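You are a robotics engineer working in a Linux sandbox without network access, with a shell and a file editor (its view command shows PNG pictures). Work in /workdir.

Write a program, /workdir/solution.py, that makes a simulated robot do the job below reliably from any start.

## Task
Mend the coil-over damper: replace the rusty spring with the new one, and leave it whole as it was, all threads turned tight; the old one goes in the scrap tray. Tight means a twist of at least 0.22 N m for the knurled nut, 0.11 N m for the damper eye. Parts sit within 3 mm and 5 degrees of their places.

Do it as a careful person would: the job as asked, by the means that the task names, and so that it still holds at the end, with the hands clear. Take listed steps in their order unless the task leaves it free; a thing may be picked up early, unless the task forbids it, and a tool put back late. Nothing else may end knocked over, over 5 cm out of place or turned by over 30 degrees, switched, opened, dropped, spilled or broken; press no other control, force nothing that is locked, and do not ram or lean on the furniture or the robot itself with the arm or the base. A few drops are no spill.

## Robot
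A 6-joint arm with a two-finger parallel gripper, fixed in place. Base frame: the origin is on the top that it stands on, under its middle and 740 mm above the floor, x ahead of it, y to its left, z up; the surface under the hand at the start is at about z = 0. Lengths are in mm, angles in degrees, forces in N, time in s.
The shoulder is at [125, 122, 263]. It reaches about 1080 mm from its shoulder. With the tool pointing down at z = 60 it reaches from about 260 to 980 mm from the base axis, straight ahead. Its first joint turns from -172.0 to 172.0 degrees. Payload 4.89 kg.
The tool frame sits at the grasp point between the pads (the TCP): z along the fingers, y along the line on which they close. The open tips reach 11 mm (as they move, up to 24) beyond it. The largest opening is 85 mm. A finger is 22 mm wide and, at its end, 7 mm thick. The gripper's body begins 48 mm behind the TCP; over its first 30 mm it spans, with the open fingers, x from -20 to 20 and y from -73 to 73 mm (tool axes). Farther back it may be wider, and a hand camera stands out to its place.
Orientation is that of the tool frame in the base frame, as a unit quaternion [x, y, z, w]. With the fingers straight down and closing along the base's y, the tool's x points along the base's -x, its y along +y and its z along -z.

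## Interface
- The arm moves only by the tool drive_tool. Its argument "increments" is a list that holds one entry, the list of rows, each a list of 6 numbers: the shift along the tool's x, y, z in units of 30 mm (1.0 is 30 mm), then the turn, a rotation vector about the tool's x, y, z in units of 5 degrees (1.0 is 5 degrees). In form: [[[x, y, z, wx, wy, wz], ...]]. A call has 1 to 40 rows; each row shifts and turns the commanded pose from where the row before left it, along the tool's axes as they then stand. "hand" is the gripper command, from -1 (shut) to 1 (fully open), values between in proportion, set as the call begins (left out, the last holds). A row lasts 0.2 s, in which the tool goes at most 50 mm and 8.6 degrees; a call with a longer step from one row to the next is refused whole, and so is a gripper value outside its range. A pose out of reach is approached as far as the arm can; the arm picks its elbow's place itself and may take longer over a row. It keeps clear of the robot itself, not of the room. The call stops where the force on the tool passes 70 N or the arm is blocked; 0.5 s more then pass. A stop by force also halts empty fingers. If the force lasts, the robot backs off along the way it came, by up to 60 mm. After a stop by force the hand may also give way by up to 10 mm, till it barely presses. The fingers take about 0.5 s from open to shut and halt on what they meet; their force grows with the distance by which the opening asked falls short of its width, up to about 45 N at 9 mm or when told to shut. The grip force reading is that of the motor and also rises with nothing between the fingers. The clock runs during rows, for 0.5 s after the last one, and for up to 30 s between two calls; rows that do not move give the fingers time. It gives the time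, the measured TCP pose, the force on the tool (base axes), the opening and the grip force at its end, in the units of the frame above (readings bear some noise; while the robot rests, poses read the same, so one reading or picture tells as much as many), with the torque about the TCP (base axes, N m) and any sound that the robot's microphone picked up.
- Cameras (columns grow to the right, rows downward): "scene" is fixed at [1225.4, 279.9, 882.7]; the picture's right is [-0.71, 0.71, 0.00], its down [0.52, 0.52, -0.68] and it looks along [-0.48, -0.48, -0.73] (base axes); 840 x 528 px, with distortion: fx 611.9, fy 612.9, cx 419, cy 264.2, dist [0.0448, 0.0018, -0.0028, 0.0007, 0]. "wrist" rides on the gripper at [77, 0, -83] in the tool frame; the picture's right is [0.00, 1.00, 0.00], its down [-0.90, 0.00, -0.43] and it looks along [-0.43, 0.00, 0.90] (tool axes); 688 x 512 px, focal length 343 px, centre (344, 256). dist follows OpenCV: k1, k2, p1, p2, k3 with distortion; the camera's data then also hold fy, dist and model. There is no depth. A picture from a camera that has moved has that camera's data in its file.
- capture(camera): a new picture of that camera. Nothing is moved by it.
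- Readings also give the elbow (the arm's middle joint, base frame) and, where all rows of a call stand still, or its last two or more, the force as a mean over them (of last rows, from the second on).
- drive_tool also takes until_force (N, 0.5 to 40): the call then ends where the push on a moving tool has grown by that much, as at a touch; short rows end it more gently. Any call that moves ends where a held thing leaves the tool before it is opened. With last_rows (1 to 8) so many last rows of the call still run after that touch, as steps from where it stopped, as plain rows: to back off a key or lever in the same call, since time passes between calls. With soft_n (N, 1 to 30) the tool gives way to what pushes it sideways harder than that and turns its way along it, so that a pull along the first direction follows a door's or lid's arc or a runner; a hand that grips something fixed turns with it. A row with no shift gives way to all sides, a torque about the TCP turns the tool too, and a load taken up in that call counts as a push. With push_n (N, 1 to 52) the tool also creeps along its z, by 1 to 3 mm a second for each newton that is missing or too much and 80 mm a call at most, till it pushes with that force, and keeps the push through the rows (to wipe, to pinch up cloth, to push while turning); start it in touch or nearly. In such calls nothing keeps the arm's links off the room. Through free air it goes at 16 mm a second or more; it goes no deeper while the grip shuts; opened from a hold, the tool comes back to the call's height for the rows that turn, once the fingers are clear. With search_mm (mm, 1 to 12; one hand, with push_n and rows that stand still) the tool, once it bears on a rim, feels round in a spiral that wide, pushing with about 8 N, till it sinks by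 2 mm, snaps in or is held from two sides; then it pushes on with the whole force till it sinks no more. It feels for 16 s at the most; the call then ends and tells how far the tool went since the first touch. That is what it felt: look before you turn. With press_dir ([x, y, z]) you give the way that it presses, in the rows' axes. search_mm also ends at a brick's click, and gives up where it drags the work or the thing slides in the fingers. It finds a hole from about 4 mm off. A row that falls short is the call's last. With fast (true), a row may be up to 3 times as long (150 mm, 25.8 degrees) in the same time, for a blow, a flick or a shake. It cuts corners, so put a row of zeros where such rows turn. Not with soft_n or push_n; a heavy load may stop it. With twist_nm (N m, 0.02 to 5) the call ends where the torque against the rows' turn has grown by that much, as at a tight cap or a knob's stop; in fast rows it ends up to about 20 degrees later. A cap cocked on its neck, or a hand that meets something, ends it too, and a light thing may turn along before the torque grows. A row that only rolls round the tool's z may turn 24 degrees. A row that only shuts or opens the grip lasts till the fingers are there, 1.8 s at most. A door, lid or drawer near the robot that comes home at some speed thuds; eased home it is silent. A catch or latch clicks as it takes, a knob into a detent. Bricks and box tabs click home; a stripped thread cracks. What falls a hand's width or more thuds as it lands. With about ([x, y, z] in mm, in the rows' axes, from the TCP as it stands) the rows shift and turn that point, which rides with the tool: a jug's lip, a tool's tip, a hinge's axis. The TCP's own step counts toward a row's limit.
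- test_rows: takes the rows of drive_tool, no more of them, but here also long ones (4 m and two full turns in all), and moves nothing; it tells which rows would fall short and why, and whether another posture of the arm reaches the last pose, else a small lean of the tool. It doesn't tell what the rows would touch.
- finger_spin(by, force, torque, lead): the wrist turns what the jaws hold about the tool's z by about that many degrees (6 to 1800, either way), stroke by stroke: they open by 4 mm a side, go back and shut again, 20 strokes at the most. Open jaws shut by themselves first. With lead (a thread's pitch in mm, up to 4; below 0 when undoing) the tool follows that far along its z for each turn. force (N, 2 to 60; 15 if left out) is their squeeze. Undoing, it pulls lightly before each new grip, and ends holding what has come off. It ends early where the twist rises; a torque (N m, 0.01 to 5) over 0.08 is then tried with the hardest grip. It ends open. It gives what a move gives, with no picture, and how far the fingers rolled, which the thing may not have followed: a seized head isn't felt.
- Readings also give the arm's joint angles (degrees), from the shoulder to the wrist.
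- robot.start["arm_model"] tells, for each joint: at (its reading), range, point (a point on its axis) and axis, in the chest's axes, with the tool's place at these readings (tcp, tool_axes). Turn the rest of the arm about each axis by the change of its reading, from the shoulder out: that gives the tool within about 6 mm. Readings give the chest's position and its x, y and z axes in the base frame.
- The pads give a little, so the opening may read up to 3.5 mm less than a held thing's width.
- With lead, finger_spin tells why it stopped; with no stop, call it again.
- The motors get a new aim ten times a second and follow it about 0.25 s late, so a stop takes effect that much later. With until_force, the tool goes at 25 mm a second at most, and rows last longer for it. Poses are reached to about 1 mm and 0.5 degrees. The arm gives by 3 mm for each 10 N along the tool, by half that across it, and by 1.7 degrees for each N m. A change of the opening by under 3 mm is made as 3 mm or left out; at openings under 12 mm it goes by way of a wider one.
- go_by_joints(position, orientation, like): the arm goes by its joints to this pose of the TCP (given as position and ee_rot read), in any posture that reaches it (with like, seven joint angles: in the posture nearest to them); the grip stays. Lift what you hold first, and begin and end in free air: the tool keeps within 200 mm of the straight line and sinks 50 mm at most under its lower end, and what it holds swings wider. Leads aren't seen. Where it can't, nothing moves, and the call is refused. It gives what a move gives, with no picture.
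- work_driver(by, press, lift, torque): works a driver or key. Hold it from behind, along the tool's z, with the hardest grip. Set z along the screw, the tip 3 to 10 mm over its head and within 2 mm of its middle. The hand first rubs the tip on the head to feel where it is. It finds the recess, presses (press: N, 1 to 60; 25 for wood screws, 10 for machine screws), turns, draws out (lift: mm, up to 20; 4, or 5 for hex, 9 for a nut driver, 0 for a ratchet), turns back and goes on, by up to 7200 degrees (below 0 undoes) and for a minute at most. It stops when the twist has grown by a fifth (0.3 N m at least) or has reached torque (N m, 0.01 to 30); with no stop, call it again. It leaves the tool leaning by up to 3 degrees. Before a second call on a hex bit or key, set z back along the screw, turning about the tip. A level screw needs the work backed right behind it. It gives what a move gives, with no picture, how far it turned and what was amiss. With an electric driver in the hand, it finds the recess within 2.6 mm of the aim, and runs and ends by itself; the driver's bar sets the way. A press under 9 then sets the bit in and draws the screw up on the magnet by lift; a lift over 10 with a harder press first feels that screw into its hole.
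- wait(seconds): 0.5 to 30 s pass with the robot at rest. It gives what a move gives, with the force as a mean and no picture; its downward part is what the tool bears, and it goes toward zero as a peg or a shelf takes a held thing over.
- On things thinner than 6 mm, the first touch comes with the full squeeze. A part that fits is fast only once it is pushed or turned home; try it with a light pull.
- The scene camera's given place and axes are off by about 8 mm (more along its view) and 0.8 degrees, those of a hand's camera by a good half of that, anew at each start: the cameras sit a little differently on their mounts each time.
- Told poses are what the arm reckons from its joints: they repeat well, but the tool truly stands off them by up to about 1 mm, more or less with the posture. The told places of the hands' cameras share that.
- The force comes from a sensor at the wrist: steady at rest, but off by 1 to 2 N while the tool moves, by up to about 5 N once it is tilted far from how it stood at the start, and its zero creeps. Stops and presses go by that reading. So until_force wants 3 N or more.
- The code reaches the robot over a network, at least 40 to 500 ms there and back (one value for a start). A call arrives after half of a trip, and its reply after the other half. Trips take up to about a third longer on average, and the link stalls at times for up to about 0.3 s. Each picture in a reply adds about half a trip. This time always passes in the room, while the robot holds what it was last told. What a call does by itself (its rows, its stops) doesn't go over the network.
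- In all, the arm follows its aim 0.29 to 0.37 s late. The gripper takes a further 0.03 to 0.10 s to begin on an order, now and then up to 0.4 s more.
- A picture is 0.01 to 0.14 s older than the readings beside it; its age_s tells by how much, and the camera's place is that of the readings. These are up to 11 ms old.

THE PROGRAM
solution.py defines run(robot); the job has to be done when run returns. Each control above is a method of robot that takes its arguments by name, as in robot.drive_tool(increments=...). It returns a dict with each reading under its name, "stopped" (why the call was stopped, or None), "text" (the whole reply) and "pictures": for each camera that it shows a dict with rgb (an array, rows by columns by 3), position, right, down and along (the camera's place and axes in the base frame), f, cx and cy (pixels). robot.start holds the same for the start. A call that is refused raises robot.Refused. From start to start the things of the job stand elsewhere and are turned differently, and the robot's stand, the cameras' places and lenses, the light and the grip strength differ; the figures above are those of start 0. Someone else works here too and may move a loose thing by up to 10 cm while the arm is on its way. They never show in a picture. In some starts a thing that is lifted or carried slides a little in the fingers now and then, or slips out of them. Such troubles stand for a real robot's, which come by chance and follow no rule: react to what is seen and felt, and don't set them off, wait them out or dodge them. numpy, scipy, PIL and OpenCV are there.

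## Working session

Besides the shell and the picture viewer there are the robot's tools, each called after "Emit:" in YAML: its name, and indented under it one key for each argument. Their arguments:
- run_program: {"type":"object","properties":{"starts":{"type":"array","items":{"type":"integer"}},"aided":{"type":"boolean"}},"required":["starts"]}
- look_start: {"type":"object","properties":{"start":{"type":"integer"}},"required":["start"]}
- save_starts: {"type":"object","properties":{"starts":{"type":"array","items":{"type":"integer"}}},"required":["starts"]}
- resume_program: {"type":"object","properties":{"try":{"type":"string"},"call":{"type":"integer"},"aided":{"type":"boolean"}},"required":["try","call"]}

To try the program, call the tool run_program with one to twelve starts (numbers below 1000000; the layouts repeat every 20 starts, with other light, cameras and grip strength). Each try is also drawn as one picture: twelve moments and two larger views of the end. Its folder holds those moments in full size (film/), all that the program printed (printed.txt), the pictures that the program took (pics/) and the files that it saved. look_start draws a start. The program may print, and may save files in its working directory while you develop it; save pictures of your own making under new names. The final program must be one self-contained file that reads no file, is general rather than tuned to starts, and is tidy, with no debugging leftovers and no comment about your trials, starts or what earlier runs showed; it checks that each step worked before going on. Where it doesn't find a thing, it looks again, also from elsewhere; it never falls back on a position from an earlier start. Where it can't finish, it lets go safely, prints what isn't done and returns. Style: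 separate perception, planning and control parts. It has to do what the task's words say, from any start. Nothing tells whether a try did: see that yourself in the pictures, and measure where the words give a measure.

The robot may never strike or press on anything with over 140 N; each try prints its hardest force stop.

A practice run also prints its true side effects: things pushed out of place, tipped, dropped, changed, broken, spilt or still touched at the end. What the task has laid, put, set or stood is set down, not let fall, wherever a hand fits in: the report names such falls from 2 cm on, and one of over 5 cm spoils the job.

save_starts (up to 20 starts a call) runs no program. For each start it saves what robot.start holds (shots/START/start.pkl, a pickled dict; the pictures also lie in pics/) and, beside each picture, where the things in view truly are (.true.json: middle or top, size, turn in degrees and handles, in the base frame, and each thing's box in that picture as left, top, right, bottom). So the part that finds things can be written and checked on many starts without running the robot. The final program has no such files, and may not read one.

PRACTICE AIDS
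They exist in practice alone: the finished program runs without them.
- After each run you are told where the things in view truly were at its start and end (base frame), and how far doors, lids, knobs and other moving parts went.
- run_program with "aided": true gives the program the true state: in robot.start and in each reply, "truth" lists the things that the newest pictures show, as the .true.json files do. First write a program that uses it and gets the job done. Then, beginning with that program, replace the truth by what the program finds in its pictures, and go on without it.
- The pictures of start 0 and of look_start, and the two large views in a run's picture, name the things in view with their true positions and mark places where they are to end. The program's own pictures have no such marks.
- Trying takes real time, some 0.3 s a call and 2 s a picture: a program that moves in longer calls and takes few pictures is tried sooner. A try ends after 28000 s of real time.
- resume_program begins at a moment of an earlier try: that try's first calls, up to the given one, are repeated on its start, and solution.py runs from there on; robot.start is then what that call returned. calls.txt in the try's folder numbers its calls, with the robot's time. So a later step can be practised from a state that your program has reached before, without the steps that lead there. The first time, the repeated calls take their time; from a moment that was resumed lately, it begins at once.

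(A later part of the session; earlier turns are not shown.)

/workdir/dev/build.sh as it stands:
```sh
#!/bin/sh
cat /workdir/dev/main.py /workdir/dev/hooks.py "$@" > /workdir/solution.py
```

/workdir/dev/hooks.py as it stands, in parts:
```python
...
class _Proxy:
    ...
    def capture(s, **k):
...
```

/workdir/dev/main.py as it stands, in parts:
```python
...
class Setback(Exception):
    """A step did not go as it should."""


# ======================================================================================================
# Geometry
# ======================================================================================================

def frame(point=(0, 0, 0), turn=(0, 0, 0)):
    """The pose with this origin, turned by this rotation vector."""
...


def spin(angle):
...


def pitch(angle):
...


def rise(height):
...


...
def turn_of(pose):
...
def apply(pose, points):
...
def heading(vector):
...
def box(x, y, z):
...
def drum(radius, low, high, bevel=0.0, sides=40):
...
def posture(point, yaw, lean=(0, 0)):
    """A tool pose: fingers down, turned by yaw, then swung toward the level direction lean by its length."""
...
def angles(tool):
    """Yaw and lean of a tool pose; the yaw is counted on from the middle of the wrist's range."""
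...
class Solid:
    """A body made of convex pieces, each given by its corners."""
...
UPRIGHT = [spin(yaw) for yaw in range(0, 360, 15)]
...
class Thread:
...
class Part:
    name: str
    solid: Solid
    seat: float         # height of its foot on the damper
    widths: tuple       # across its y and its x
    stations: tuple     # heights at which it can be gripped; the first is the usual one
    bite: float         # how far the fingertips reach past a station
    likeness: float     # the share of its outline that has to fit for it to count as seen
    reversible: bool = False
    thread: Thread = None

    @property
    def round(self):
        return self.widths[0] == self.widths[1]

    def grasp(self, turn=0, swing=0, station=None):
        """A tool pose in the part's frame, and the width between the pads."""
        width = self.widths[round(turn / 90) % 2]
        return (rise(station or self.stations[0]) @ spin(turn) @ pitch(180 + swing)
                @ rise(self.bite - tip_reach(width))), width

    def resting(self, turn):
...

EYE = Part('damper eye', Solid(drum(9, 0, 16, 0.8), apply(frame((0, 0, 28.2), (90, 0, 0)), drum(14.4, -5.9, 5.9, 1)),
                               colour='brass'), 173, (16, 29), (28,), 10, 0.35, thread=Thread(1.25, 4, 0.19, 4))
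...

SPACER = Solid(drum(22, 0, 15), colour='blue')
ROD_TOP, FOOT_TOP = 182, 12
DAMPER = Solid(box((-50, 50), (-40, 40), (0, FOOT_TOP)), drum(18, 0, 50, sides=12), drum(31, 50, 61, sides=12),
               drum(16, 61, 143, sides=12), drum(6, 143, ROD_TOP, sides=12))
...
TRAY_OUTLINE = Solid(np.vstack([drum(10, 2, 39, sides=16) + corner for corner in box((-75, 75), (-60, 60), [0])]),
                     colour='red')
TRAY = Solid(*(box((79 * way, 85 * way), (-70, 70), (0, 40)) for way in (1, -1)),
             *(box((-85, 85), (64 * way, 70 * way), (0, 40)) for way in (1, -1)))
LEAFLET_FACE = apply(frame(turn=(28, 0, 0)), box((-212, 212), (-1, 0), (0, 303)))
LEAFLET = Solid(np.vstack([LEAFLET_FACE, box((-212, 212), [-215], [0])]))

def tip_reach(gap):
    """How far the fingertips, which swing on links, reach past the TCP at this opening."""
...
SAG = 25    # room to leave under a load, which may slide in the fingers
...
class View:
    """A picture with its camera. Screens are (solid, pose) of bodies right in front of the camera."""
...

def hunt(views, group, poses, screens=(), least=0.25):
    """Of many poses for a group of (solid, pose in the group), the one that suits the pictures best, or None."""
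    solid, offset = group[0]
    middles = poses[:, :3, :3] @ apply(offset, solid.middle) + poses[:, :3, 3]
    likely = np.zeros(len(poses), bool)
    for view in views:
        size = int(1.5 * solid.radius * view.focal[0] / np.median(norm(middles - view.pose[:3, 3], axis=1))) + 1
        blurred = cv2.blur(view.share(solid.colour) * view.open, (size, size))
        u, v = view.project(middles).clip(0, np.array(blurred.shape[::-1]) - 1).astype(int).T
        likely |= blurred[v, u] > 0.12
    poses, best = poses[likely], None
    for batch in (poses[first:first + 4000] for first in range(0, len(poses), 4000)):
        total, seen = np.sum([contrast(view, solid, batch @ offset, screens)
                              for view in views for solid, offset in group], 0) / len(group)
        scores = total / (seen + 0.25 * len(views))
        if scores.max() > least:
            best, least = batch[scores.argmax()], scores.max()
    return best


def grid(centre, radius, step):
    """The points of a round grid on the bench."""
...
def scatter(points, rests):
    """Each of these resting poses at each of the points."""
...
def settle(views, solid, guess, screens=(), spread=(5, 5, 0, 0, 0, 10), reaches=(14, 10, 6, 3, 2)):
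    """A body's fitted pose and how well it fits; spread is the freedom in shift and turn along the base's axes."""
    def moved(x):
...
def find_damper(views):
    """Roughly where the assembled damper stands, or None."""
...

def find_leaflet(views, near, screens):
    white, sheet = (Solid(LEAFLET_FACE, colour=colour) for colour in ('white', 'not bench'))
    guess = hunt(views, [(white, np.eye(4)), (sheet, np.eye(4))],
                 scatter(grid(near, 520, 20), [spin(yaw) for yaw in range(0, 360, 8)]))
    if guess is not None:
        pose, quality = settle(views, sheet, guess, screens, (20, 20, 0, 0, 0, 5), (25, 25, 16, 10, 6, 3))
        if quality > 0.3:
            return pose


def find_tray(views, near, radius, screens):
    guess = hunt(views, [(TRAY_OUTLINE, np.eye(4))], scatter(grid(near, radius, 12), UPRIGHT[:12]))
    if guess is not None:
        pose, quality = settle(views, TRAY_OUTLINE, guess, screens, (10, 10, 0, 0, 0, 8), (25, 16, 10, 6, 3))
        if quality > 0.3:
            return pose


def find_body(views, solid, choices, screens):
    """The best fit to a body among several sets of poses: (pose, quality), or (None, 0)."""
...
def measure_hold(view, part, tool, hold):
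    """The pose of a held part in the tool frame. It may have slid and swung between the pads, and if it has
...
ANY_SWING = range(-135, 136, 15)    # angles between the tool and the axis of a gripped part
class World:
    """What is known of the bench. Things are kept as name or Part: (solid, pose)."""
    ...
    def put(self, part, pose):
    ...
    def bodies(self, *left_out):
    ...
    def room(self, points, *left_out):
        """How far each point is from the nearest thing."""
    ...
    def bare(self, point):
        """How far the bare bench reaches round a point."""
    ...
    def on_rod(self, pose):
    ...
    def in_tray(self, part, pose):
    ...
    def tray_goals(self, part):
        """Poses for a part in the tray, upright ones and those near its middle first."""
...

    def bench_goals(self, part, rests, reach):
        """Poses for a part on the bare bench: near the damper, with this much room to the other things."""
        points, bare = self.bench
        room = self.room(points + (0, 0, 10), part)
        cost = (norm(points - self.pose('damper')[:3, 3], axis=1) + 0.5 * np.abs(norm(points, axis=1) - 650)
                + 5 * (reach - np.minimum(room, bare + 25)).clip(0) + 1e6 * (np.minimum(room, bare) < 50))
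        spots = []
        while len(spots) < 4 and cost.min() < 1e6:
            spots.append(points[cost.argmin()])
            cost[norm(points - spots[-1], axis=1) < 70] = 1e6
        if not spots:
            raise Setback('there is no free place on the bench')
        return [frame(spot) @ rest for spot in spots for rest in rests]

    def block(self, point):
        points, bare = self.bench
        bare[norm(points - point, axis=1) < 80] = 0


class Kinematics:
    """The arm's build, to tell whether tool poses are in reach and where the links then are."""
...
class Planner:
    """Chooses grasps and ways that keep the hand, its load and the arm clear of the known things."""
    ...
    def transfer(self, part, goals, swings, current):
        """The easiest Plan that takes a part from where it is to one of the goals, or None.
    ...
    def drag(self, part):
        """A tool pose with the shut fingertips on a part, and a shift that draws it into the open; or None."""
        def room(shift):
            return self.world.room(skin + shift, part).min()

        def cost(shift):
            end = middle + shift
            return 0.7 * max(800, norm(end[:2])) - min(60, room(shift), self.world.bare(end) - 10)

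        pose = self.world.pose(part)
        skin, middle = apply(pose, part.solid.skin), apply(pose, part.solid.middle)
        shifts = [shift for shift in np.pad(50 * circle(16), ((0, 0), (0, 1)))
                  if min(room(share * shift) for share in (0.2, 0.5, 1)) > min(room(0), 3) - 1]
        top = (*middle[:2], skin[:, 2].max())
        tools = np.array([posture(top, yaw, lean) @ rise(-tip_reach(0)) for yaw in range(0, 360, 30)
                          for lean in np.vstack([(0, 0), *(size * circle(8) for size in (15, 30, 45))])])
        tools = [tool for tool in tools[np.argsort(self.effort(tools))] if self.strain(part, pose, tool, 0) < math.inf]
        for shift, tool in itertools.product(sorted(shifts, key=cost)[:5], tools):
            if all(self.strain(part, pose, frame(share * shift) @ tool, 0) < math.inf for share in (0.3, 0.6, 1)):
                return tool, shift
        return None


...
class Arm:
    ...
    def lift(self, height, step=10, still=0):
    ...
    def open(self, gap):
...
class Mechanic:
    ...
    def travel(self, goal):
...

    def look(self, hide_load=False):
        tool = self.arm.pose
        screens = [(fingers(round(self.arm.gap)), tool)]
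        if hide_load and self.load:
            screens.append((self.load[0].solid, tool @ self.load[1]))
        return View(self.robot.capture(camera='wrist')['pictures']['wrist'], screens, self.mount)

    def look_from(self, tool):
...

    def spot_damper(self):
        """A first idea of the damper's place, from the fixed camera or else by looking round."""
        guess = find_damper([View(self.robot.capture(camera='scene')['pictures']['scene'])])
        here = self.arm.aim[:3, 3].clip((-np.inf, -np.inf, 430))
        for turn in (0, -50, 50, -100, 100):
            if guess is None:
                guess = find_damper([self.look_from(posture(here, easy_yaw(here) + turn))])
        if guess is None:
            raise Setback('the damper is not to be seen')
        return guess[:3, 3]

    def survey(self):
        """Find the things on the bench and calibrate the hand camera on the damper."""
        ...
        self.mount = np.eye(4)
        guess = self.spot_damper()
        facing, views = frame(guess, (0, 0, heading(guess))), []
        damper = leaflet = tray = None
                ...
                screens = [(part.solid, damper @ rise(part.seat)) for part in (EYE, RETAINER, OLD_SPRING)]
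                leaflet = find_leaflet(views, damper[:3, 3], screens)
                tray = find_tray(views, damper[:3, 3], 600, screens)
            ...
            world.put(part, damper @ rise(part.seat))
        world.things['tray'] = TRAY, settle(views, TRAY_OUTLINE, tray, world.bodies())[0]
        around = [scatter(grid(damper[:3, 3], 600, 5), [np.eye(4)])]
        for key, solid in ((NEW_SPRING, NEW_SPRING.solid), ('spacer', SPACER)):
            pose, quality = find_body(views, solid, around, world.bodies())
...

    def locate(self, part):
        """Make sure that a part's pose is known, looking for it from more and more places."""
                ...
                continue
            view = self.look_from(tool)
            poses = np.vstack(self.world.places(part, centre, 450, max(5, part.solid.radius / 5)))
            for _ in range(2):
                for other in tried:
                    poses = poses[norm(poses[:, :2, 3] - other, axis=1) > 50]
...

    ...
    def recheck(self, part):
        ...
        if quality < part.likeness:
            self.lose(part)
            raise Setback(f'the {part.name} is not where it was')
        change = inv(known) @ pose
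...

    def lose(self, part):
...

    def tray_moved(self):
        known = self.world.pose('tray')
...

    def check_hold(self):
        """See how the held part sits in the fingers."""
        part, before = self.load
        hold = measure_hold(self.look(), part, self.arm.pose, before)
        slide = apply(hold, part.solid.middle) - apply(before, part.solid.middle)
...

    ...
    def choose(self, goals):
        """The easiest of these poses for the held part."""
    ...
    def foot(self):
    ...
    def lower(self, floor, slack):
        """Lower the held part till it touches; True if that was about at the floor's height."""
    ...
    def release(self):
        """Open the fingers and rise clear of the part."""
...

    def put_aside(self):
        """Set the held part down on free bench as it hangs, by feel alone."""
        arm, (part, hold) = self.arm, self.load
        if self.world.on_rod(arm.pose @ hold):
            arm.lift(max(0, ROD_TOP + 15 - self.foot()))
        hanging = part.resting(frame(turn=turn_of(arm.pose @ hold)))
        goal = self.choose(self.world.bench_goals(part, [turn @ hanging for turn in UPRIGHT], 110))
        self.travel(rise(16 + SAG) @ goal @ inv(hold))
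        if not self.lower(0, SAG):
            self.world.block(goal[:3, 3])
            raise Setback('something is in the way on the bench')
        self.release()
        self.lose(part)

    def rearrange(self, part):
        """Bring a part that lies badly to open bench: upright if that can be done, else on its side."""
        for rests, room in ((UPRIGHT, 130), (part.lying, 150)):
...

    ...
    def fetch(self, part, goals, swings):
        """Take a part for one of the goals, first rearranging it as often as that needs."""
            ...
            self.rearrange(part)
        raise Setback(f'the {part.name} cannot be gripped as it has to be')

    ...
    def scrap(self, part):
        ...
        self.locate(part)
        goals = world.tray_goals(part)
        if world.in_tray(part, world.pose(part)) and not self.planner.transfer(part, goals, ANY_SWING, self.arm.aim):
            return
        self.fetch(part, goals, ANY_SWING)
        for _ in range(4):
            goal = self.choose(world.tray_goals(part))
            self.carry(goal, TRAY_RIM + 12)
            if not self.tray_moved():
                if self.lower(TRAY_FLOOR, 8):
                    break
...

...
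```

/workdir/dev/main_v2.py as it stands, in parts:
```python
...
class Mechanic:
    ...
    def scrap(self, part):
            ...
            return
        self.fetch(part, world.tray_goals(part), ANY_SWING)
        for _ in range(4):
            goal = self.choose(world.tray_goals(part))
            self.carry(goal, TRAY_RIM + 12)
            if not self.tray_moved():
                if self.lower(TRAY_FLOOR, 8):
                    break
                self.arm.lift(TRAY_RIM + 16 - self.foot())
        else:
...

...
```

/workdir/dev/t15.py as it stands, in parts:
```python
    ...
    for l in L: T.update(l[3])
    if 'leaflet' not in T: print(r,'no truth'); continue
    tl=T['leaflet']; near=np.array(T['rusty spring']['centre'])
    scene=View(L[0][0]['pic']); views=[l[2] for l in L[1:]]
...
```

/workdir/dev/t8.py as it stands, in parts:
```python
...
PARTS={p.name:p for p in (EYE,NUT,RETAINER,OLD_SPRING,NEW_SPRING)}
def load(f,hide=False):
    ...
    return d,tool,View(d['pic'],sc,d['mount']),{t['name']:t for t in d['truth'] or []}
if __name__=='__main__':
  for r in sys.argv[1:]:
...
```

```bash
cd /workdir && python - <<'EOF'
s=open('dev/t15.py').read()
s=s.replace("""    if 'leaflet' not in T: print(r,'no truth'); continue
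    tl=T['leaflet']; near=np.array(T['rusty spring']['centre'])""","""    if 'leaflet' in T: continue
    th=pickle.load(open(r+'/v013.pkl','rb'))['things']; lp=th['leaflet']
    tl={'centre':apply(lp,(0,-93,0)),'yaw':heading(lp[:,0])+180}; near=th['damper'][:3,3]""")
open('dev/t15.py','w').write(s)
EOF
python dev/t15.py; python dev/pm.py /tmp/a.png 3 0.7 - runs/013_start3/v034.pkl runs/013_start3/v035.pkl runs/013_start3/v036.pkl runs/013_start3/v040.pkl runs/013_start3/v041.pkl runs/013_start3/v047.pkl
```

```text
010_start0  old 0.42/0.36/0.36  w1 0.23/0.20/0.14  s.25 0.36/0.24/0.23  s1 0.21/0.13/0.11  scene 0.20/0.23/0.23
010_start1  old 0.40/0.31/0.25  w1 0.20/0.18/0.15  s.25 0.31/0.24/0.20  s1 0.17/0.12/0.12  scene 0.18/0.19/0.19
010_start8  old 0.39/0.30/0.26  w1 0.21/0.16/0.14  s.25 0.38/0.25/0.21  s1 0.22/0.14/0.13  scene 0.25/0.24/0.24
012_start2  old 0.47/0.33/0.33  w1 0.23/0.16/0.16  s.25 0.39/0.30/0.30  s1 0.21/0.16/0.16  scene 0.21/0.21/0.19
012_start3  old 0.42/0.33/0.33  w1 0.21/0.17/0.17  s.25 0.34/0.26/0.23  s1 0.19/0.15/0.13  scene 0.23/0.19/0.19
012_start5  old 0.48/0.35/0.28  w1 0.23/0.17/0.15  s.25 0.33/0.25/0.22  s1 0.18/0.14/0.11  scene 0.16/0.20/0.20
012_start6  old 0.38/0.30/0.29  w1 0.20/0.18/0.18  s.25 0.38/0.24/0.23  s1 0.21/0.14/0.14  scene 0.25/0.24/0.24
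012_start7  old 0.45/0.32/0.28  w1 0.22/0.16/0.16  s.25 0.36/0.22/0.20  s1 0.20/0.12/0.11  scene 0.20/0.26/0.26
012_start9  old 0.40/0.35/0.35  w1 0.20/0.17/0.15  s.25 0.39/0.33/0.33  s1 0.21/0.14/0.14  scene 0.23/0.20/0.20
013_start10  old 0.46/0.34/0.31  w1 0.25/0.18/0.13  s.25 0.36/0.25/0.23  s1 0.21/0.14/0.14  scene 0.19/0.23/0.23
013_start13  old 0.46/0.36/0.29  w1 0.22/0.18/0.18  s.25 0.44/0.30/0.25  s1 0.23/0.16/0.13  scene 0.28/0.25/0.22
013_start14  old 0.44/0.31/0.28  w1 0.23/0.16/0.14  s.25 0.44/0.28/0.24  s1 0.24/0.15/0.11  scene 0.26/0.23/0.20
```

View /tmp/a.png

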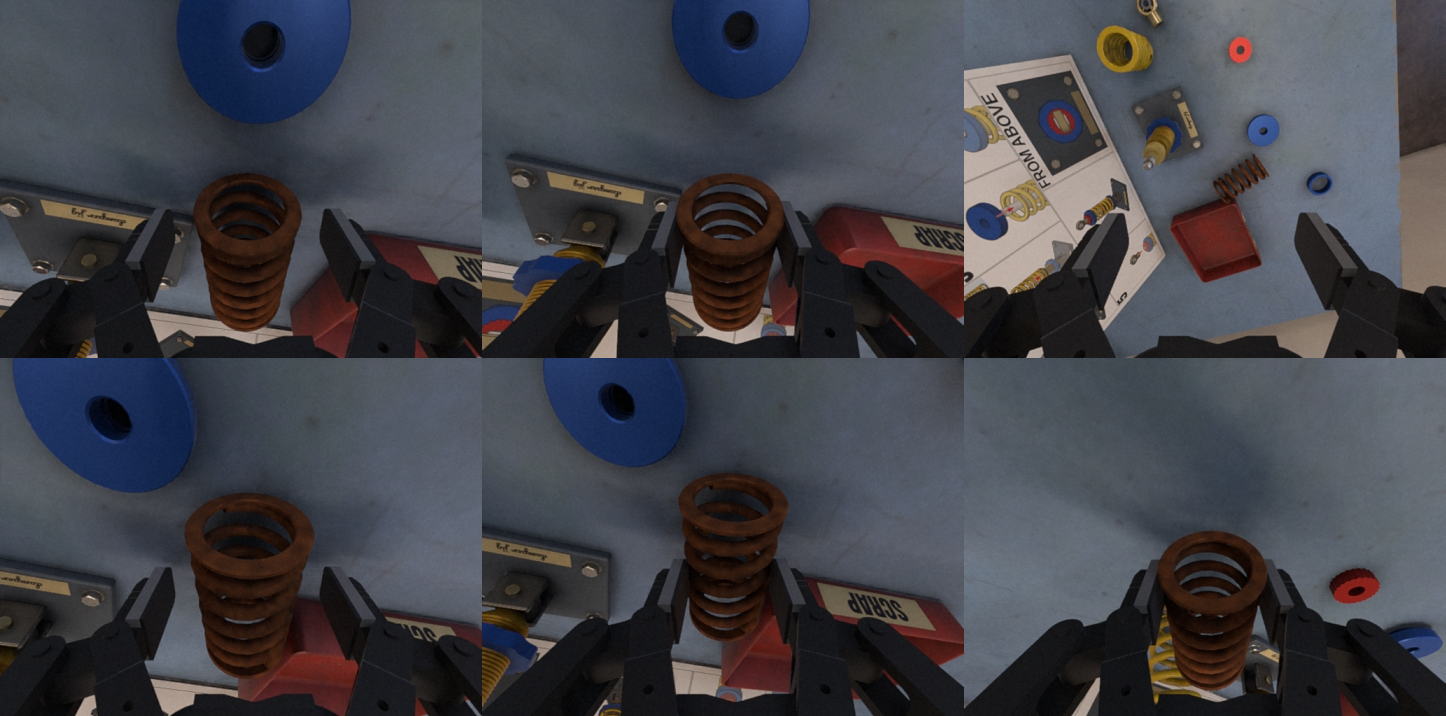

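```bash
cd /workdir && grep -A6 'DROP new' runs/013_start12/log.txt | cut -c1-200 | head -8; grep 'DROP rusty' runs/013_start14/log.txt; python - <<'EOF'
import cv2,numpy as np,glob
a=[cv2.imread(f'runs/{r}/film.png')[600:] for r in ('013_start12','013_start14')]
cv2.imwrite('/tmp/a.png',np.vstack(a))
EOF
```

```text
  ** DROP new spring foot 158 at [775. -90. 245.]
      #281 t=598.3 rows=3 {'hand': 0.3670588235294119} p=[775.8, -89.1, 245.1] yaw=-21.7 lean=[4.4, -2.1] F=[-0.19, -0.23, -0.65] T=0.0 gap=58.0 
  !! fit: the part slipped out of the fingers
== recover () at call 281
      #283 t=604.7 rows=3 {'hand': 0.6470588235294117} p=[775.8, -89.1, 245.2] yaw=-21.7 lean=[4.4, -2.1] F=[-0.22, -0.22, -0.16] T=0.01 gap=70.0 
      #284 t=606.3 rows=4 {} p=[775.8, -89.1, 344.9] yaw=-21.7 lean=[4.5, -2.1] F=[0.0, -0.2, -0.7] T=0.0 gap=70.0 
      #285 t=608.0 rows=3 {'hand': 1.0} p=[775.8, -89.1, 345.2] yaw=-21.7 lean=[4.4, -2.1] F=[-0.1, -0.28, -0.48] T=0.0 gap=85.1 
  ** DROP rusty spring foot 219 at [ 795. -155.  304.]
```

View /tmp/a.png

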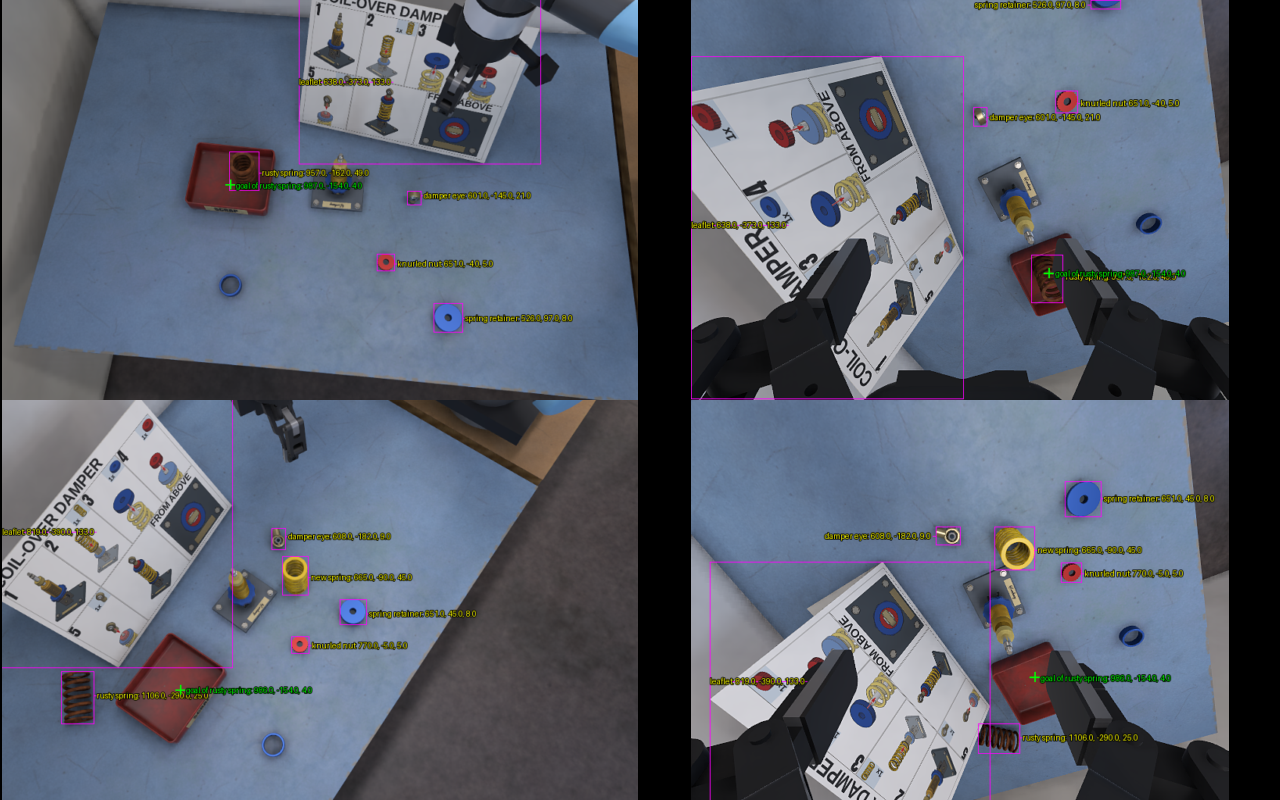

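```bash
cd /workdir && python - <<'EOF'
p='dev/main.py'; s=open(p).read()
def rep(a,b,n=1):
    global s
    assert s.count(a)==n,(s.count(a),a)
    s=s.replace(a,b)
rep('''    """A step did not go as it should."""
''','''    """A step did not go as it should."""


class Stuck(Setback):
    """A part lies where the hand cannot get at it."""
''')
rep("    bite: float         # how far the fingertips reach past a station\n","    bites: tuple        # how far the fingertips reach past a station: from above and from the side\n")
rep("@ rise(self.bite - tip_reach(width))), width","@ rise(self.bites[abs(swing) > 40] - tip_reach(width))), width")
a=s.index("EYE = Part("); b=s.index("SPACER = Solid")
s=s[:a]+'''EYE_RING = apply(frame((0, 0, 28.2), (90, 0, 0)), drum(14.4, -5.9, 5.9, 1))
EYE = Part('damper eye', Solid(drum(9, 0, 16, 0.8), EYE_RING, colour='brass'),
           seat=173, widths=(16, 29), stations=(28,), bites=(10, 10), likeness=0.35, thread=Thread(1.25, 4, 0.19, 4))
NUT = Part('knurled nut', Solid(drum(16.5, 0, 10), colour='red'), reversible=True,
           seat=162, widths=(33, 33), stations=(5, 11), bites=(3.2, 3.2), likeness=0.55, thread=Thread(1.5, 6, 0.38))
RETAINER = Part('spring retainer', Solid(drum(27, 6, 16, 0.7), drum(17, 0, 6), colour='blue'),
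                seat=146, widths=(53, 53), stations=(11, 17), bites=(5, 5), likeness=0.6)
OLD_SPRING, NEW_SPRING = (Part(name, Solid(drum(24.8, 0, 90, 0.7), colour=colour), reversible=True,
                               seat=62, widths=(50, 50), stations=(75, 50), bites=(11, 19), likeness=0.4)
                          for name, colour in (('rusty spring', 'rust'), ('new spring', 'yellow')))

'''+s[b:]
rep('''LEAFLET = Solid(''','''LEAFLET_OUTLINE = Solid(LEAFLET_FACE, colour='not bench')
LEAFLET = Solid(''')
rep('''def hunt(views, group, poses, screens=(), least=0.25):
    """Of many poses for a group of (solid, pose in the group), the one that suits the pictures best, or None."""''',
'''def hunt(views, group, poses, screens=(), least=0.25, doubt=0.25):
    """Of many poses for a group of (solid, pose in the group), the one that suits the pictures best, or None.
    The greater the doubt, the more it counts against a pose that little of it is in view."""''')
rep("scores = total / (seen + 0.25 * len(views))","scores = total / (seen + doubt * len(views))")
a=s.index("def find_leaflet("); b=s.index("def find_tray(")
s=s[:a]+'''def fit_leaflet(views, guess, screens):
    return settle(views, LEAFLET_OUTLINE, guess, screens, (20, 20, 0, 0, 0, 5), (25, 25, 16, 10, 6, 3))


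def find_leaflet(overview, views, near, screens):
    group = [(Solid(LEAFLET_FACE, colour='white'), np.eye(4)), (LEAFLET_OUTLINE, np.eye(4))]
    poses = scatter(grid(near, 520, 20), [spin(yaw) for yaw in range(0, 360, 8)])
    guess = hunt([overview, *views], group, poses, least=0.12, doubt=1)
    if guess is not None:
        pose, quality = fit_leaflet(views, guess, screens)
        if quality > 0.3:
            return pose


'''+s[b:]
rep('''    def bench_goals(self, part, rests, reach):
        """Poses for a part on the bare bench: near the damper, with this much room to the other things."""
''','''    def bench_goals(self, part, rests, reach, near=None):
        """Poses for a part on the bare bench, with this much room round them, near a pose or else the damper."""
        near = self.pose('damper') if near is None else near
''')
rep("cost = (norm(points - self.pose('damper')[:3, 3], axis=1) + 0.5","cost = (norm(points[:, :2] - near[:2, 3], axis=1) + 0.5")
rep("- min(60, room(shift), self.world.bare(end) - 10)","- min(60, room(shift)) - min(80, self.world.bare(end))")
rep("for size in (15, 30, 45))","for size in (15, 30, 45, 60))")
rep('''    def spot_damper(self):
        """A first idea of the damper's place, from the fixed camera or else by looking round."""
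        guess = find_damper([View(self.robot.capture(camera='scene')['pictures']['scene'])])
''','''    def spot_damper(self, overview):
        """A first idea of the damper's place, from the fixed camera's view or else by looking round."""
        guess = find_damper([overview])
''')
rep('''        guess = self.spot_damper()
''','''        overview = View(self.robot.capture(camera='scene')['pictures']['scene'])
        guess = self.spot_damper(overview)
''')
rep("leaflet = find_leaflet(views, damper","leaflet = find_leaflet(overview, views, damper")
rep('''        world.things['tray'] = TRAY, settle(views, TRAY_OUTLINE, tray, world.bodies())[0]
''','''        world.things['tray'] = TRAY, settle(views, TRAY_OUTLINE, tray, world.bodies())[0]
        self.track_leaflet(views)
''')
rep('''            view = self.look_from(tool)
            poses =''','''            view = self.look_from(tool)
            self.track_tray([view])
            self.track_leaflet([view])
            poses =''')
a=s.index("    def tray_moved(self)"); b=s.index("    def check_hold(")
s=s[:a]+'''    def track_tray(self, views):
        """Note where the tray is now; True if it has been moved."""
        known = self.world.pose('tray')
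        pose = find_tray(views, known[:3, 3], 140, self.world.bodies('tray'))
        if pose is None or norm(pose[:2, 3] - known[:2, 3]) < 10:
            return False
        self.world.things['tray'] = TRAY, pose
        return True

    def track_leaflet(self, views):
        if 'leaflet' in self.world.things:
            pose, quality = fit_leaflet(views, self.world.pose('leaflet'), self.world.bodies('leaflet'))
            if quality > 0.7:
                self.world.things['leaflet'] = LEAFLET, pose

'''+s[b:]
rep("if not self.tray_moved():","if not self.track_tray([self.look()]):")
rep("        self.tray_moved()\n","        self.track_tray([self.look()])\n")
rep('''    def look(self, hide_load=False):
''','''    def look(self, hide_load=True):
''')
rep("measure_hold(self.look(), part","measure_hold(self.look(hide_load=False), part")
a=s.index("    def put_aside("); b=s.index("    def rearrange(")
s=s[:a]+'''    def put_aside(self):
        """Set the held part down as it hangs, by feel alone, on the nearest free bench."""
        arm, world, (part, hold) = self.arm, self.world, self.load
        if world.on_rod(arm.pose @ hold):
            arm.lift(max(0, ROD_TOP + 15 - self.foot()))
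        if self.foot() > SAG:
            hanging = part.resting(frame(turn=turn_of(arm.pose @ hold)))
            goal = self.choose(world.bench_goals(part, [turn @ hanging for turn in UPRIGHT], 90, arm.pose @ hold))
            self.travel(rise(16 + SAG) @ goal @ inv(hold))
        if not self.lower(0, SAG):
            world.block(apply(arm.pose @ hold, part.solid.middle))
            raise Setback('something is in the way on the bench')
        self.release()
        self.lose(part)

'''+s[b:]
rep("bare[norm(points - point, axis=1) < 80] = 0","bare[norm(points[:, :2] - point[:2], axis=1) < 80] = 0")
rep('''            self.lose(part)
            raise Setback(f'the {part.name} cannot be gripped where it is')''','''            self.lose(part)
            raise Stuck(f'the {part.name} cannot be gripped where it is')''')
rep("raise Setback(f'the {part.name} cannot be gripped as it has to be')","raise Stuck(f'the {part.name} cannot be gripped as it has to be')")
rep('''        goals = world.tray_goals(part)
        if world.in_tray(part, world.pose(part)) and not self.planner.transfer(part, goals, ANY_SWING, self.arm.aim):
            return
        self.fetch(part, goals, ANY_SWING)
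''','''        try:
            self.fetch(part, world.tray_goals(part), ANY_SWING)
        except Stuck:
            self.locate(part)
            if not world.in_tray(part, world.pose(part)):
                raise
            return print(f'The {part.name} has fallen into the tray and is left as it lies.')
''')
open(p,'w').write(s)
h=open('dev/hooks.py').read().replace('tray_moved','track_tray'); open('dev/hooks.py','w').write(h)
EOF
awk 'length>120{print FILENAME": "FNR": "length}' dev/main.py
cat > dev/t16.py <<'EOF'
import sys,glob,time
sys.path.insert(0,'dev')
from t8 import *
sol={'damper':DAMPER,'tray':TRAY,'leaflet':LEAFLET,'spacer':SPACER,**{n:p.solid for n,p in PARTS.items()}}
def show(t): y,l=angles(t); return np.round(t[:3,3]).tolist(),round(y),np.round(l).tolist()
def world(f,k):
    s=pickle.load(open(f'shots/{k}/start.pkl','rb')); W=World(); P=Planner(W,Kinematics(s))
    for n,p in pickle.load(open(f,'rb'))['things'].items(): W.things[PARTS.get(n,n)]=sol[n],p
    pts=box(np.arange(-450,451,10),np.arange(-450,451,10),[0])+W.pose('damper')[:3,3]
    W.bench=pts,np.minimum(W.room(pts+(0,0,3)).clip(0),(W.pose('damper')[1,3]+340-pts[:,1]).clip(0))
    return W,P
if __name__=='__main__':
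  for f,k,c,yaw,tray in (('runs/013_start14/v030.pkl',14,(1106,-290,0),137,(986,-154)),('runs/013_start5/v038.pkl',5,(1125,-90,4),-166,(1076,-146))):
    W,P=world(f,k); W.things['tray']=TRAY,frame((*tray,0))
    log=[l for l in open(f[:-8]+'log.txt') if 'find_body(rusty' in l or 'find_body() ->' in l][-1]; print(log[:110])
    h=float(log.split('head ')[1].split()[0])
    best=None
    W.put(OLD_SPRING,frame(c)@OLD_SPRING.resting(spin(h-90)@pitch(90)@spin(90)))
    print(heading(W.pose(OLD_SPRING)[:,0]),heading(W.pose(OLD_SPRING)[:,2]))
    t=time.time(); pl=P.transfer(OLD_SPRING,W.bench_goals(OLD_SPRING,OLD_SPRING.lying,150),ANY_SWING,posture((700,0,300),0)); print(pl and show(pl.tool),time.time()-t)
    t=time.time(); d=P.drag(OLD_SPRING); print(d and (show(d[0]),d[1]),time.time()-t)
EOF
python dev/t16.py
```

```text
  find_body() -> (<[1075.6, -323.5, 24.8] head 136.8 tilt 90.0>, 0.66) [0.8s]

136.8 46.80000000000002
None 0.12317419052124023
None 0.21126699447631836
  find_body() -> (<[1132.9, -135.2, 24.8] head -168.6 tilt 90.0>, 0.62) [0.8s]

-168.60000000000005 101.39999999999996
None 0.10803031921386719
None 0.2633955478668213
```

```bash
cd /workdir && sh dev/build.sh && python -c "import solution"
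```

```text
(no output)
```

Emit:
run_program:
  starts: [20,21,22,23,24,25,26,27,28,29,36,38]

```text
start 20: the program ran to its end; ended at 785 s after 420 calls; force stops 0; side effects: none; picture: runs/014_start20/film.png
truly, at the start (base frame, mm): new spring middle [620.0, -234.0, 45.0], turned -122.0 degrees; spring retainer middle [810.0, -155.0, 154.0], turned 180.0 degrees; knurled nut middle [810.0, -155.0, 167.0], turned -180.0 degrees; damper eye middle [810.0, -155.0, 194.0], turned 180.0 degrees; rusty spring middle [810.0, -155.0, 107.0], turned 180.0 degrees; scrap tray top [1030.0, -155.0, 4.0], turned 180.0 degrees
truly, at the end (base frame, mm): new spring middle [809.0, -154.0, 107.0], turned -120.0 degrees; spring retainer middle [810.0, -155.0, 154.0], turned 164.0 degrees; knurled nut middle [810.0, -155.0, 167.0], turned -55.0 degrees; damper eye middle [810.0, -155.0, 194.0], turned -180.0 degrees; rusty spring middle [1007.0, -154.0, 49.0], turned -180.0 degrees
Setback: the part slipped out of the fingers.
Setback: the part slipped out of the fingers.
Setback: the part slipped out of the fingers.
The damper is mended and the rusty spring is in the scrap tray.

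start 21: the program ran to its end; ended at 719 s after 391 calls; force stops 0; side effects: none; picture: runs/014_start21/film.png
truly, at the start (base frame, mm): new spring middle [873.0, -232.0, 45.0], turned 87.0 degrees; spring retainer middle [810.0, -155.0, 154.0], turned 180.0 degrees; knurled nut middle [810.0, -155.0, 167.0], turned -180.0 degrees; damper eye middle [810.0, -155.0, 194.0], turned 180.0 degrees; rusty spring middle [810.0, -155.0, 107.0], turned 180.0 degrees; scrap tray top [1030.0, -155.0, 4.0], turned 180.0 degrees
truly, at the end (base frame, mm): new spring middle [811.0, -156.0, 107.0], turned 57.0 degrees; spring retainer middle [810.0, -155.0, 154.0], turned 165.0 degrees; knurled nut middle [810.0, -155.0, 167.0], turned -76.0 degrees; damper eye middle [810.0, -155.0, 194.0], turned -179.0 degrees; rusty spring middle [1007.0, -155.0, 49.0], turned 180.0 degrees; scrap tray top [1030.0, -155.0, 4.0], turned -180.0 degrees
The damper is mended and the rusty spring is in the scrap tray.

start 22: the program ran to its end; ended at 685 s after 392 calls; force stops 0; side effects: none; picture: runs/014_start22/film.png
truly, at the start (base frame, mm): new spring middle [726.0, -62.0, 45.0], turned -7.0 degrees; spring retainer middle [810.0, -155.0, 154.0], turned 180.0 degrees; knurled nut middle [810.0, -155.0, 167.0], turned -180.0 degrees; damper eye middle [810.0, -155.0, 194.0], turned 180.0 degrees; rusty spring middle [810.0, -155.0, 107.0], turned 180.0 degrees; scrap tray top [1030.0, -155.0, 4.0], turned 180.0 degrees
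truly, at the end (base frame, mm): new spring middle [810.0, -154.0, 107.0], turned -23.0 degrees; spring retainer middle [810.0, -155.0, 154.0], turned 180.0 degrees; knurled nut middle [810.0, -155.0, 167.0], turned -74.0 degrees; damper eye middle [810.0, -155.0, 194.0], turned -180.0 degrees; rusty spring middle [1007.0, -158.0, 49.0], turned 180.0 degrees; scrap tray top [1030.0, -155.0, 4.0], turned -180.0 degrees
The damper is mended and the rusty spring is in the scrap tray.

start 23: the program ran to its end; ended at 670 s after 382 calls; force stops 0; side effects: none; picture: runs/014_start23/film.png
truly, at the start (base frame, mm): new spring middle [688.0, -204.0, 45.0], turned 62.0 degrees; spring retainer middle [810.0, -205.0, 154.0], turned 180.0 degrees; knurled nut middle [810.0, -205.0, 167.0], turned -180.0 degrees; damper eye middle [810.0, -205.0, 194.0], turned 180.0 degrees; rusty spring middle [810.0, -205.0, 107.0], turned 180.0 degrees; scrap tray top [1030.0, -205.0, 4.0], turned 180.0 degrees
truly, at the end (base frame, mm): new spring middle [811.0, -205.0, 107.0], turned 64.0 degrees; spring retainer middle [810.0, -205.0, 154.0], turned 165.0 degrees; knurled nut middle [810.0, -205.0, 167.0], turned -37.0 degrees; damper eye middle [810.0, -205.0, 194.0], turned -180.0 degrees; rusty spring middle [1009.0, -206.0, 49.0], turned -166.0 degrees; scrap tray top [1030.0, -205.0, 4.0], turned -180.0 degrees
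The damper is mended and the rusty spring is in the scrap tray.

start 24: the program ran to its end; ended at 715 s after 380 calls; force stops 0; side effects: none; picture: runs/014_start24/film.png
truly, at the start (base frame, mm): new spring middle [574.0, -364.0, 45.0], turned 57.0 degrees; spring retainer middle [760.0, -155.0, 154.0], turned 180.0 degrees; knurled nut middle [760.0, -155.0, 167.0], turned 180.0 degrees; damper eye middle [760.0, -155.0, 194.0], turned 180.0 degrees; rusty spring middle [760.0, -155.0, 107.0], turned 180.0 degrees; scrap tray top [980.0, -155.0, 4.0], turned 180.0 degrees
truly, at the end (base frame, mm): new spring middle [759.0, -156.0, 107.0], turned 68.0 degrees; spring retainer middle [760.0, -156.0, 154.0], turned 165.0 degrees; knurled nut middle [760.0, -155.0, 167.0], turned -60.0 degrees; damper eye middle [760.0, -155.0, 194.0], turned 180.0 degrees; rusty spring middle [982.0, -158.0, 49.0], turned -180.0 degrees
The damper is mended and the rusty spring is in the scrap tray.

start 25: the program ran to its end; ended at 703 s after 380 calls; force stops 0; side effects: none; picture: runs/014_start25/film.png
truly, at the start (base frame, mm): new spring middle [680.0, -186.0, 45.0], turned 88.0 degrees; spring retainer middle [810.0, -155.0, 154.0], turned 180.0 degrees; knurled nut middle [810.0, -155.0, 167.0], turned -180.0 degrees; damper eye middle [810.0, -155.0, 194.0], turned 180.0 degrees; rusty spring middle [810.0, -155.0, 107.0], turned 180.0 degrees; scrap tray top [1030.0, -155.0, 4.0], turned 180.0 degrees
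truly, at the end (base frame, mm): new spring middle [811.0, -155.0, 107.0], turned 84.0 degrees; spring retainer middle [810.0, -155.0, 154.0], turned -180.0 degrees; knurled nut middle [810.0, -155.0, 167.0], turned -59.0 degrees; damper eye middle [810.0, -155.0, 194.0], turned -178.0 degrees; rusty spring middle [1007.0, -155.0, 49.0], turned -179.0 degrees; leaflet middle [712.0, -404.0, 133.0], turned -165.0 degrees
The damper is mended and the rusty spring is in the scrap tray.

start 26: the program ran to its end; ended at 712 s after 388 calls; force stops 0; side effects: none; picture: runs/014_start26/film.png
truly, at the start (base frame, mm): new spring middle [652.0, -125.0, 45.0], turned 157.0 degrees; spring retainer middle [810.0, -155.0, 154.0], turned 180.0 degrees; knurled nut middle [810.0, -155.0, 167.0], turned 180.0 degrees; damper eye middle [810.0, -155.0, 194.0], turned 180.0 degrees; rusty spring middle [810.0, -155.0, 107.0], turned 180.0 degrees; scrap tray top [1030.0, -155.0, 4.0], turned 180.0 degrees
truly, at the end (base frame, mm): new spring middle [811.0, -156.0, 107.0], turned 141.0 degrees; spring retainer middle [810.0, -155.0, 154.0], turned -180.0 degrees; knurled nut middle [810.0, -155.0, 167.0], turned -87.0 degrees; damper eye middle [810.0, -155.0, 194.0], turned 1.0 degrees; rusty spring middle [1006.0, -156.0, 49.0], turned -180.0 degrees
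The damper is mended and the rusty spring is in the scrap tray.

start 27: the program ran to its end; ended at 720 s after 407 calls; force stops 0; side effects: none; picture: runs/014_start27/film.png
truly, at the start (base frame, mm): new spring middle [631.0, -202.0, 45.0], turned 86.0 degrees; spring retainer middle [760.0, -155.0, 154.0], turned 180.0 degrees; knurled nut middle [760.0, -155.0, 167.0], turned -180.0 degrees; damper eye middle [760.0, -155.0, 194.0], turned 180.0 degrees; rusty spring middle [760.0, -155.0, 107.0], turned 180.0 degrees; scrap tray top [980.0, -155.0, 4.0], turned 180.0 degrees
truly, at the end (base frame, mm): new spring middle [761.0, -155.0, 107.0], turned 85.0 degrees; spring retainer middle [760.0, -155.0, 154.0], turned -165.0 degrees; knurled nut middle [760.0, -155.0, 167.0], turned -60.0 degrees; damper eye middle [760.0, -155.0, 194.0], turned 174.0 degrees; rusty spring middle [981.0, -154.0, 49.0], turned -180.0 degrees
Setback: the part slipped out of the fingers.
The damper is mended and the rusty spring is in the scrap tray.

start 28: the program ran to its end; ended at 735 s after 398 calls; force stops 0; side effects: none; picture: runs/014_start28/film.png
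truly, at the start (base frame, mm): new spring middle [265.0, -485.0, 45.0], turned -49.0 degrees; spring retainer middle [463.0, -682.0, 154.0], turned 135.0 degrees; knurled nut middle [463.0, -682.0, 167.0], turned 135.0 degrees; damper eye middle [463.0, -682.0, 194.0], turned 135.0 degrees; rusty spring middle [463.0, -682.0, 107.0], turned 135.0 degrees; scrap tray top [619.0, -838.0, 4.0], turned 135.0 degrees
truly, at the end (base frame, mm): new spring middle [462.0, -682.0, 107.0], turned -50.0 degrees; spring retainer middle [463.0, -682.0, 154.0], turned 135.0 degrees; knurled nut middle [463.0, -682.0, 167.0], turned -10.0 degrees; damper eye middle [463.0, -682.0, 194.0], turned 82.0 degrees; rusty spring middle [621.0, -838.0, 49.0], turned 165.0 degrees; scrap tray top [619.0, -838.0, 4.0], turned 135.0 degrees
The damper is mended and the rusty spring is in the scrap tray.

start 29: the program ran to its end; ended at 733 s after 396 calls; force stops 0; side effects: none; picture: runs/014_start29/film.png
truly, at the start (base frame, mm): new spring middle [856.0, -249.0, 45.0], turned -123.0 degrees; spring retainer middle [810.0, -155.0, 154.0], turned 180.0 degrees; knurled nut middle [810.0, -155.0, 167.0], turned -180.0 degrees; damper eye middle [810.0, -155.0, 194.0], turned 180.0 degrees; rusty spring middle [810.0, -155.0, 107.0], turned 180.0 degrees; scrap tray top [1030.0, -155.0, 4.0], turned 180.0 degrees
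truly, at the end (base frame, mm): new spring middle [810.0, -155.0, 107.0], turned -139.0 degrees; spring retainer middle [810.0, -155.0, 154.0], turned 165.0 degrees; knurled nut middle [810.0, -155.0, 167.0], turned -75.0 degrees; damper eye middle [810.0, -155.0, 194.0], turned 165.0 degrees; rusty spring middle [1009.0, -156.0, 49.0], turned -180.0 degrees
The damper is mended and the rusty spring is in the scrap tray.

start 36: the program ran to its end; ended at 712 s after 395 calls; force stops 0; side effects: none; picture: runs/014_start36/film.png
truly, at the start (base frame, mm): new spring middle [722.0, -128.0, 45.0], turned -168.0 degrees; spring retainer middle [810.0, -155.0, 154.0], turned 180.0 degrees; knurled nut middle [810.0, -155.0, 167.0], turned -180.0 degrees; damper eye middle [810.0, -155.0, 194.0], turned 180.0 degrees; rusty spring middle [810.0, -155.0, 107.0], turned 180.0 degrees; scrap tray top [1030.0, -155.0, 4.0], turned 180.0 degrees
truly, at the end (base frame, mm): new spring middle [810.0, -155.0, 107.0], turned 175.0 degrees; spring retainer middle [810.0, -155.0, 154.0], turned 164.0 degrees; knurled nut middle [810.0, -155.0, 167.0], turned -45.0 degrees; damper eye middle [810.0, -155.0, 194.0], turned 116.0 degrees; rusty spring middle [1007.0, -158.0, 49.0], turned -179.0 degrees; scrap tray top [1030.0, -155.0, 4.0], turned -180.0 degrees; leaflet middle [720.0, -403.0, 133.0], turned -179.0 degrees
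The damper is mended and the rusty spring is in the scrap tray.

start 38: the program ran to its end; ended at 733 s after 379 calls; force stops 0; side effects: none; picture: runs/014_start38/film.png
truly, at the start (base frame, mm): new spring middle [760.0, -32.0, 45.0], turned -16.0 degrees; spring retainer middle [810.0, -205.0, 154.0], turned 180.0 degrees; knurled nut middle [810.0, -205.0, 167.0], turned -180.0 degrees; damper eye middle [810.0, -205.0, 194.0], turned 180.0 degrees; rusty spring middle [810.0, -205.0, 107.0], turned 180.0 degrees; scrap tray top [1030.0, -205.0, 4.0], turned 180.0 degrees
truly, at the end (base frame, mm): new spring middle [810.0, -205.0, 107.0], turned -28.0 degrees; spring retainer middle [810.0, -205.0, 154.0], turned 166.0 degrees; knurled nut middle [810.0, -205.0, 167.0], turned -61.0 degrees; damper eye middle [810.0, -205.0, 194.0], turned -178.0 degrees; rusty spring middle [1005.0, -206.0, 49.0], turned -164.0 degrees
The damper is mended and the rusty spring is in the scrap tray.
```

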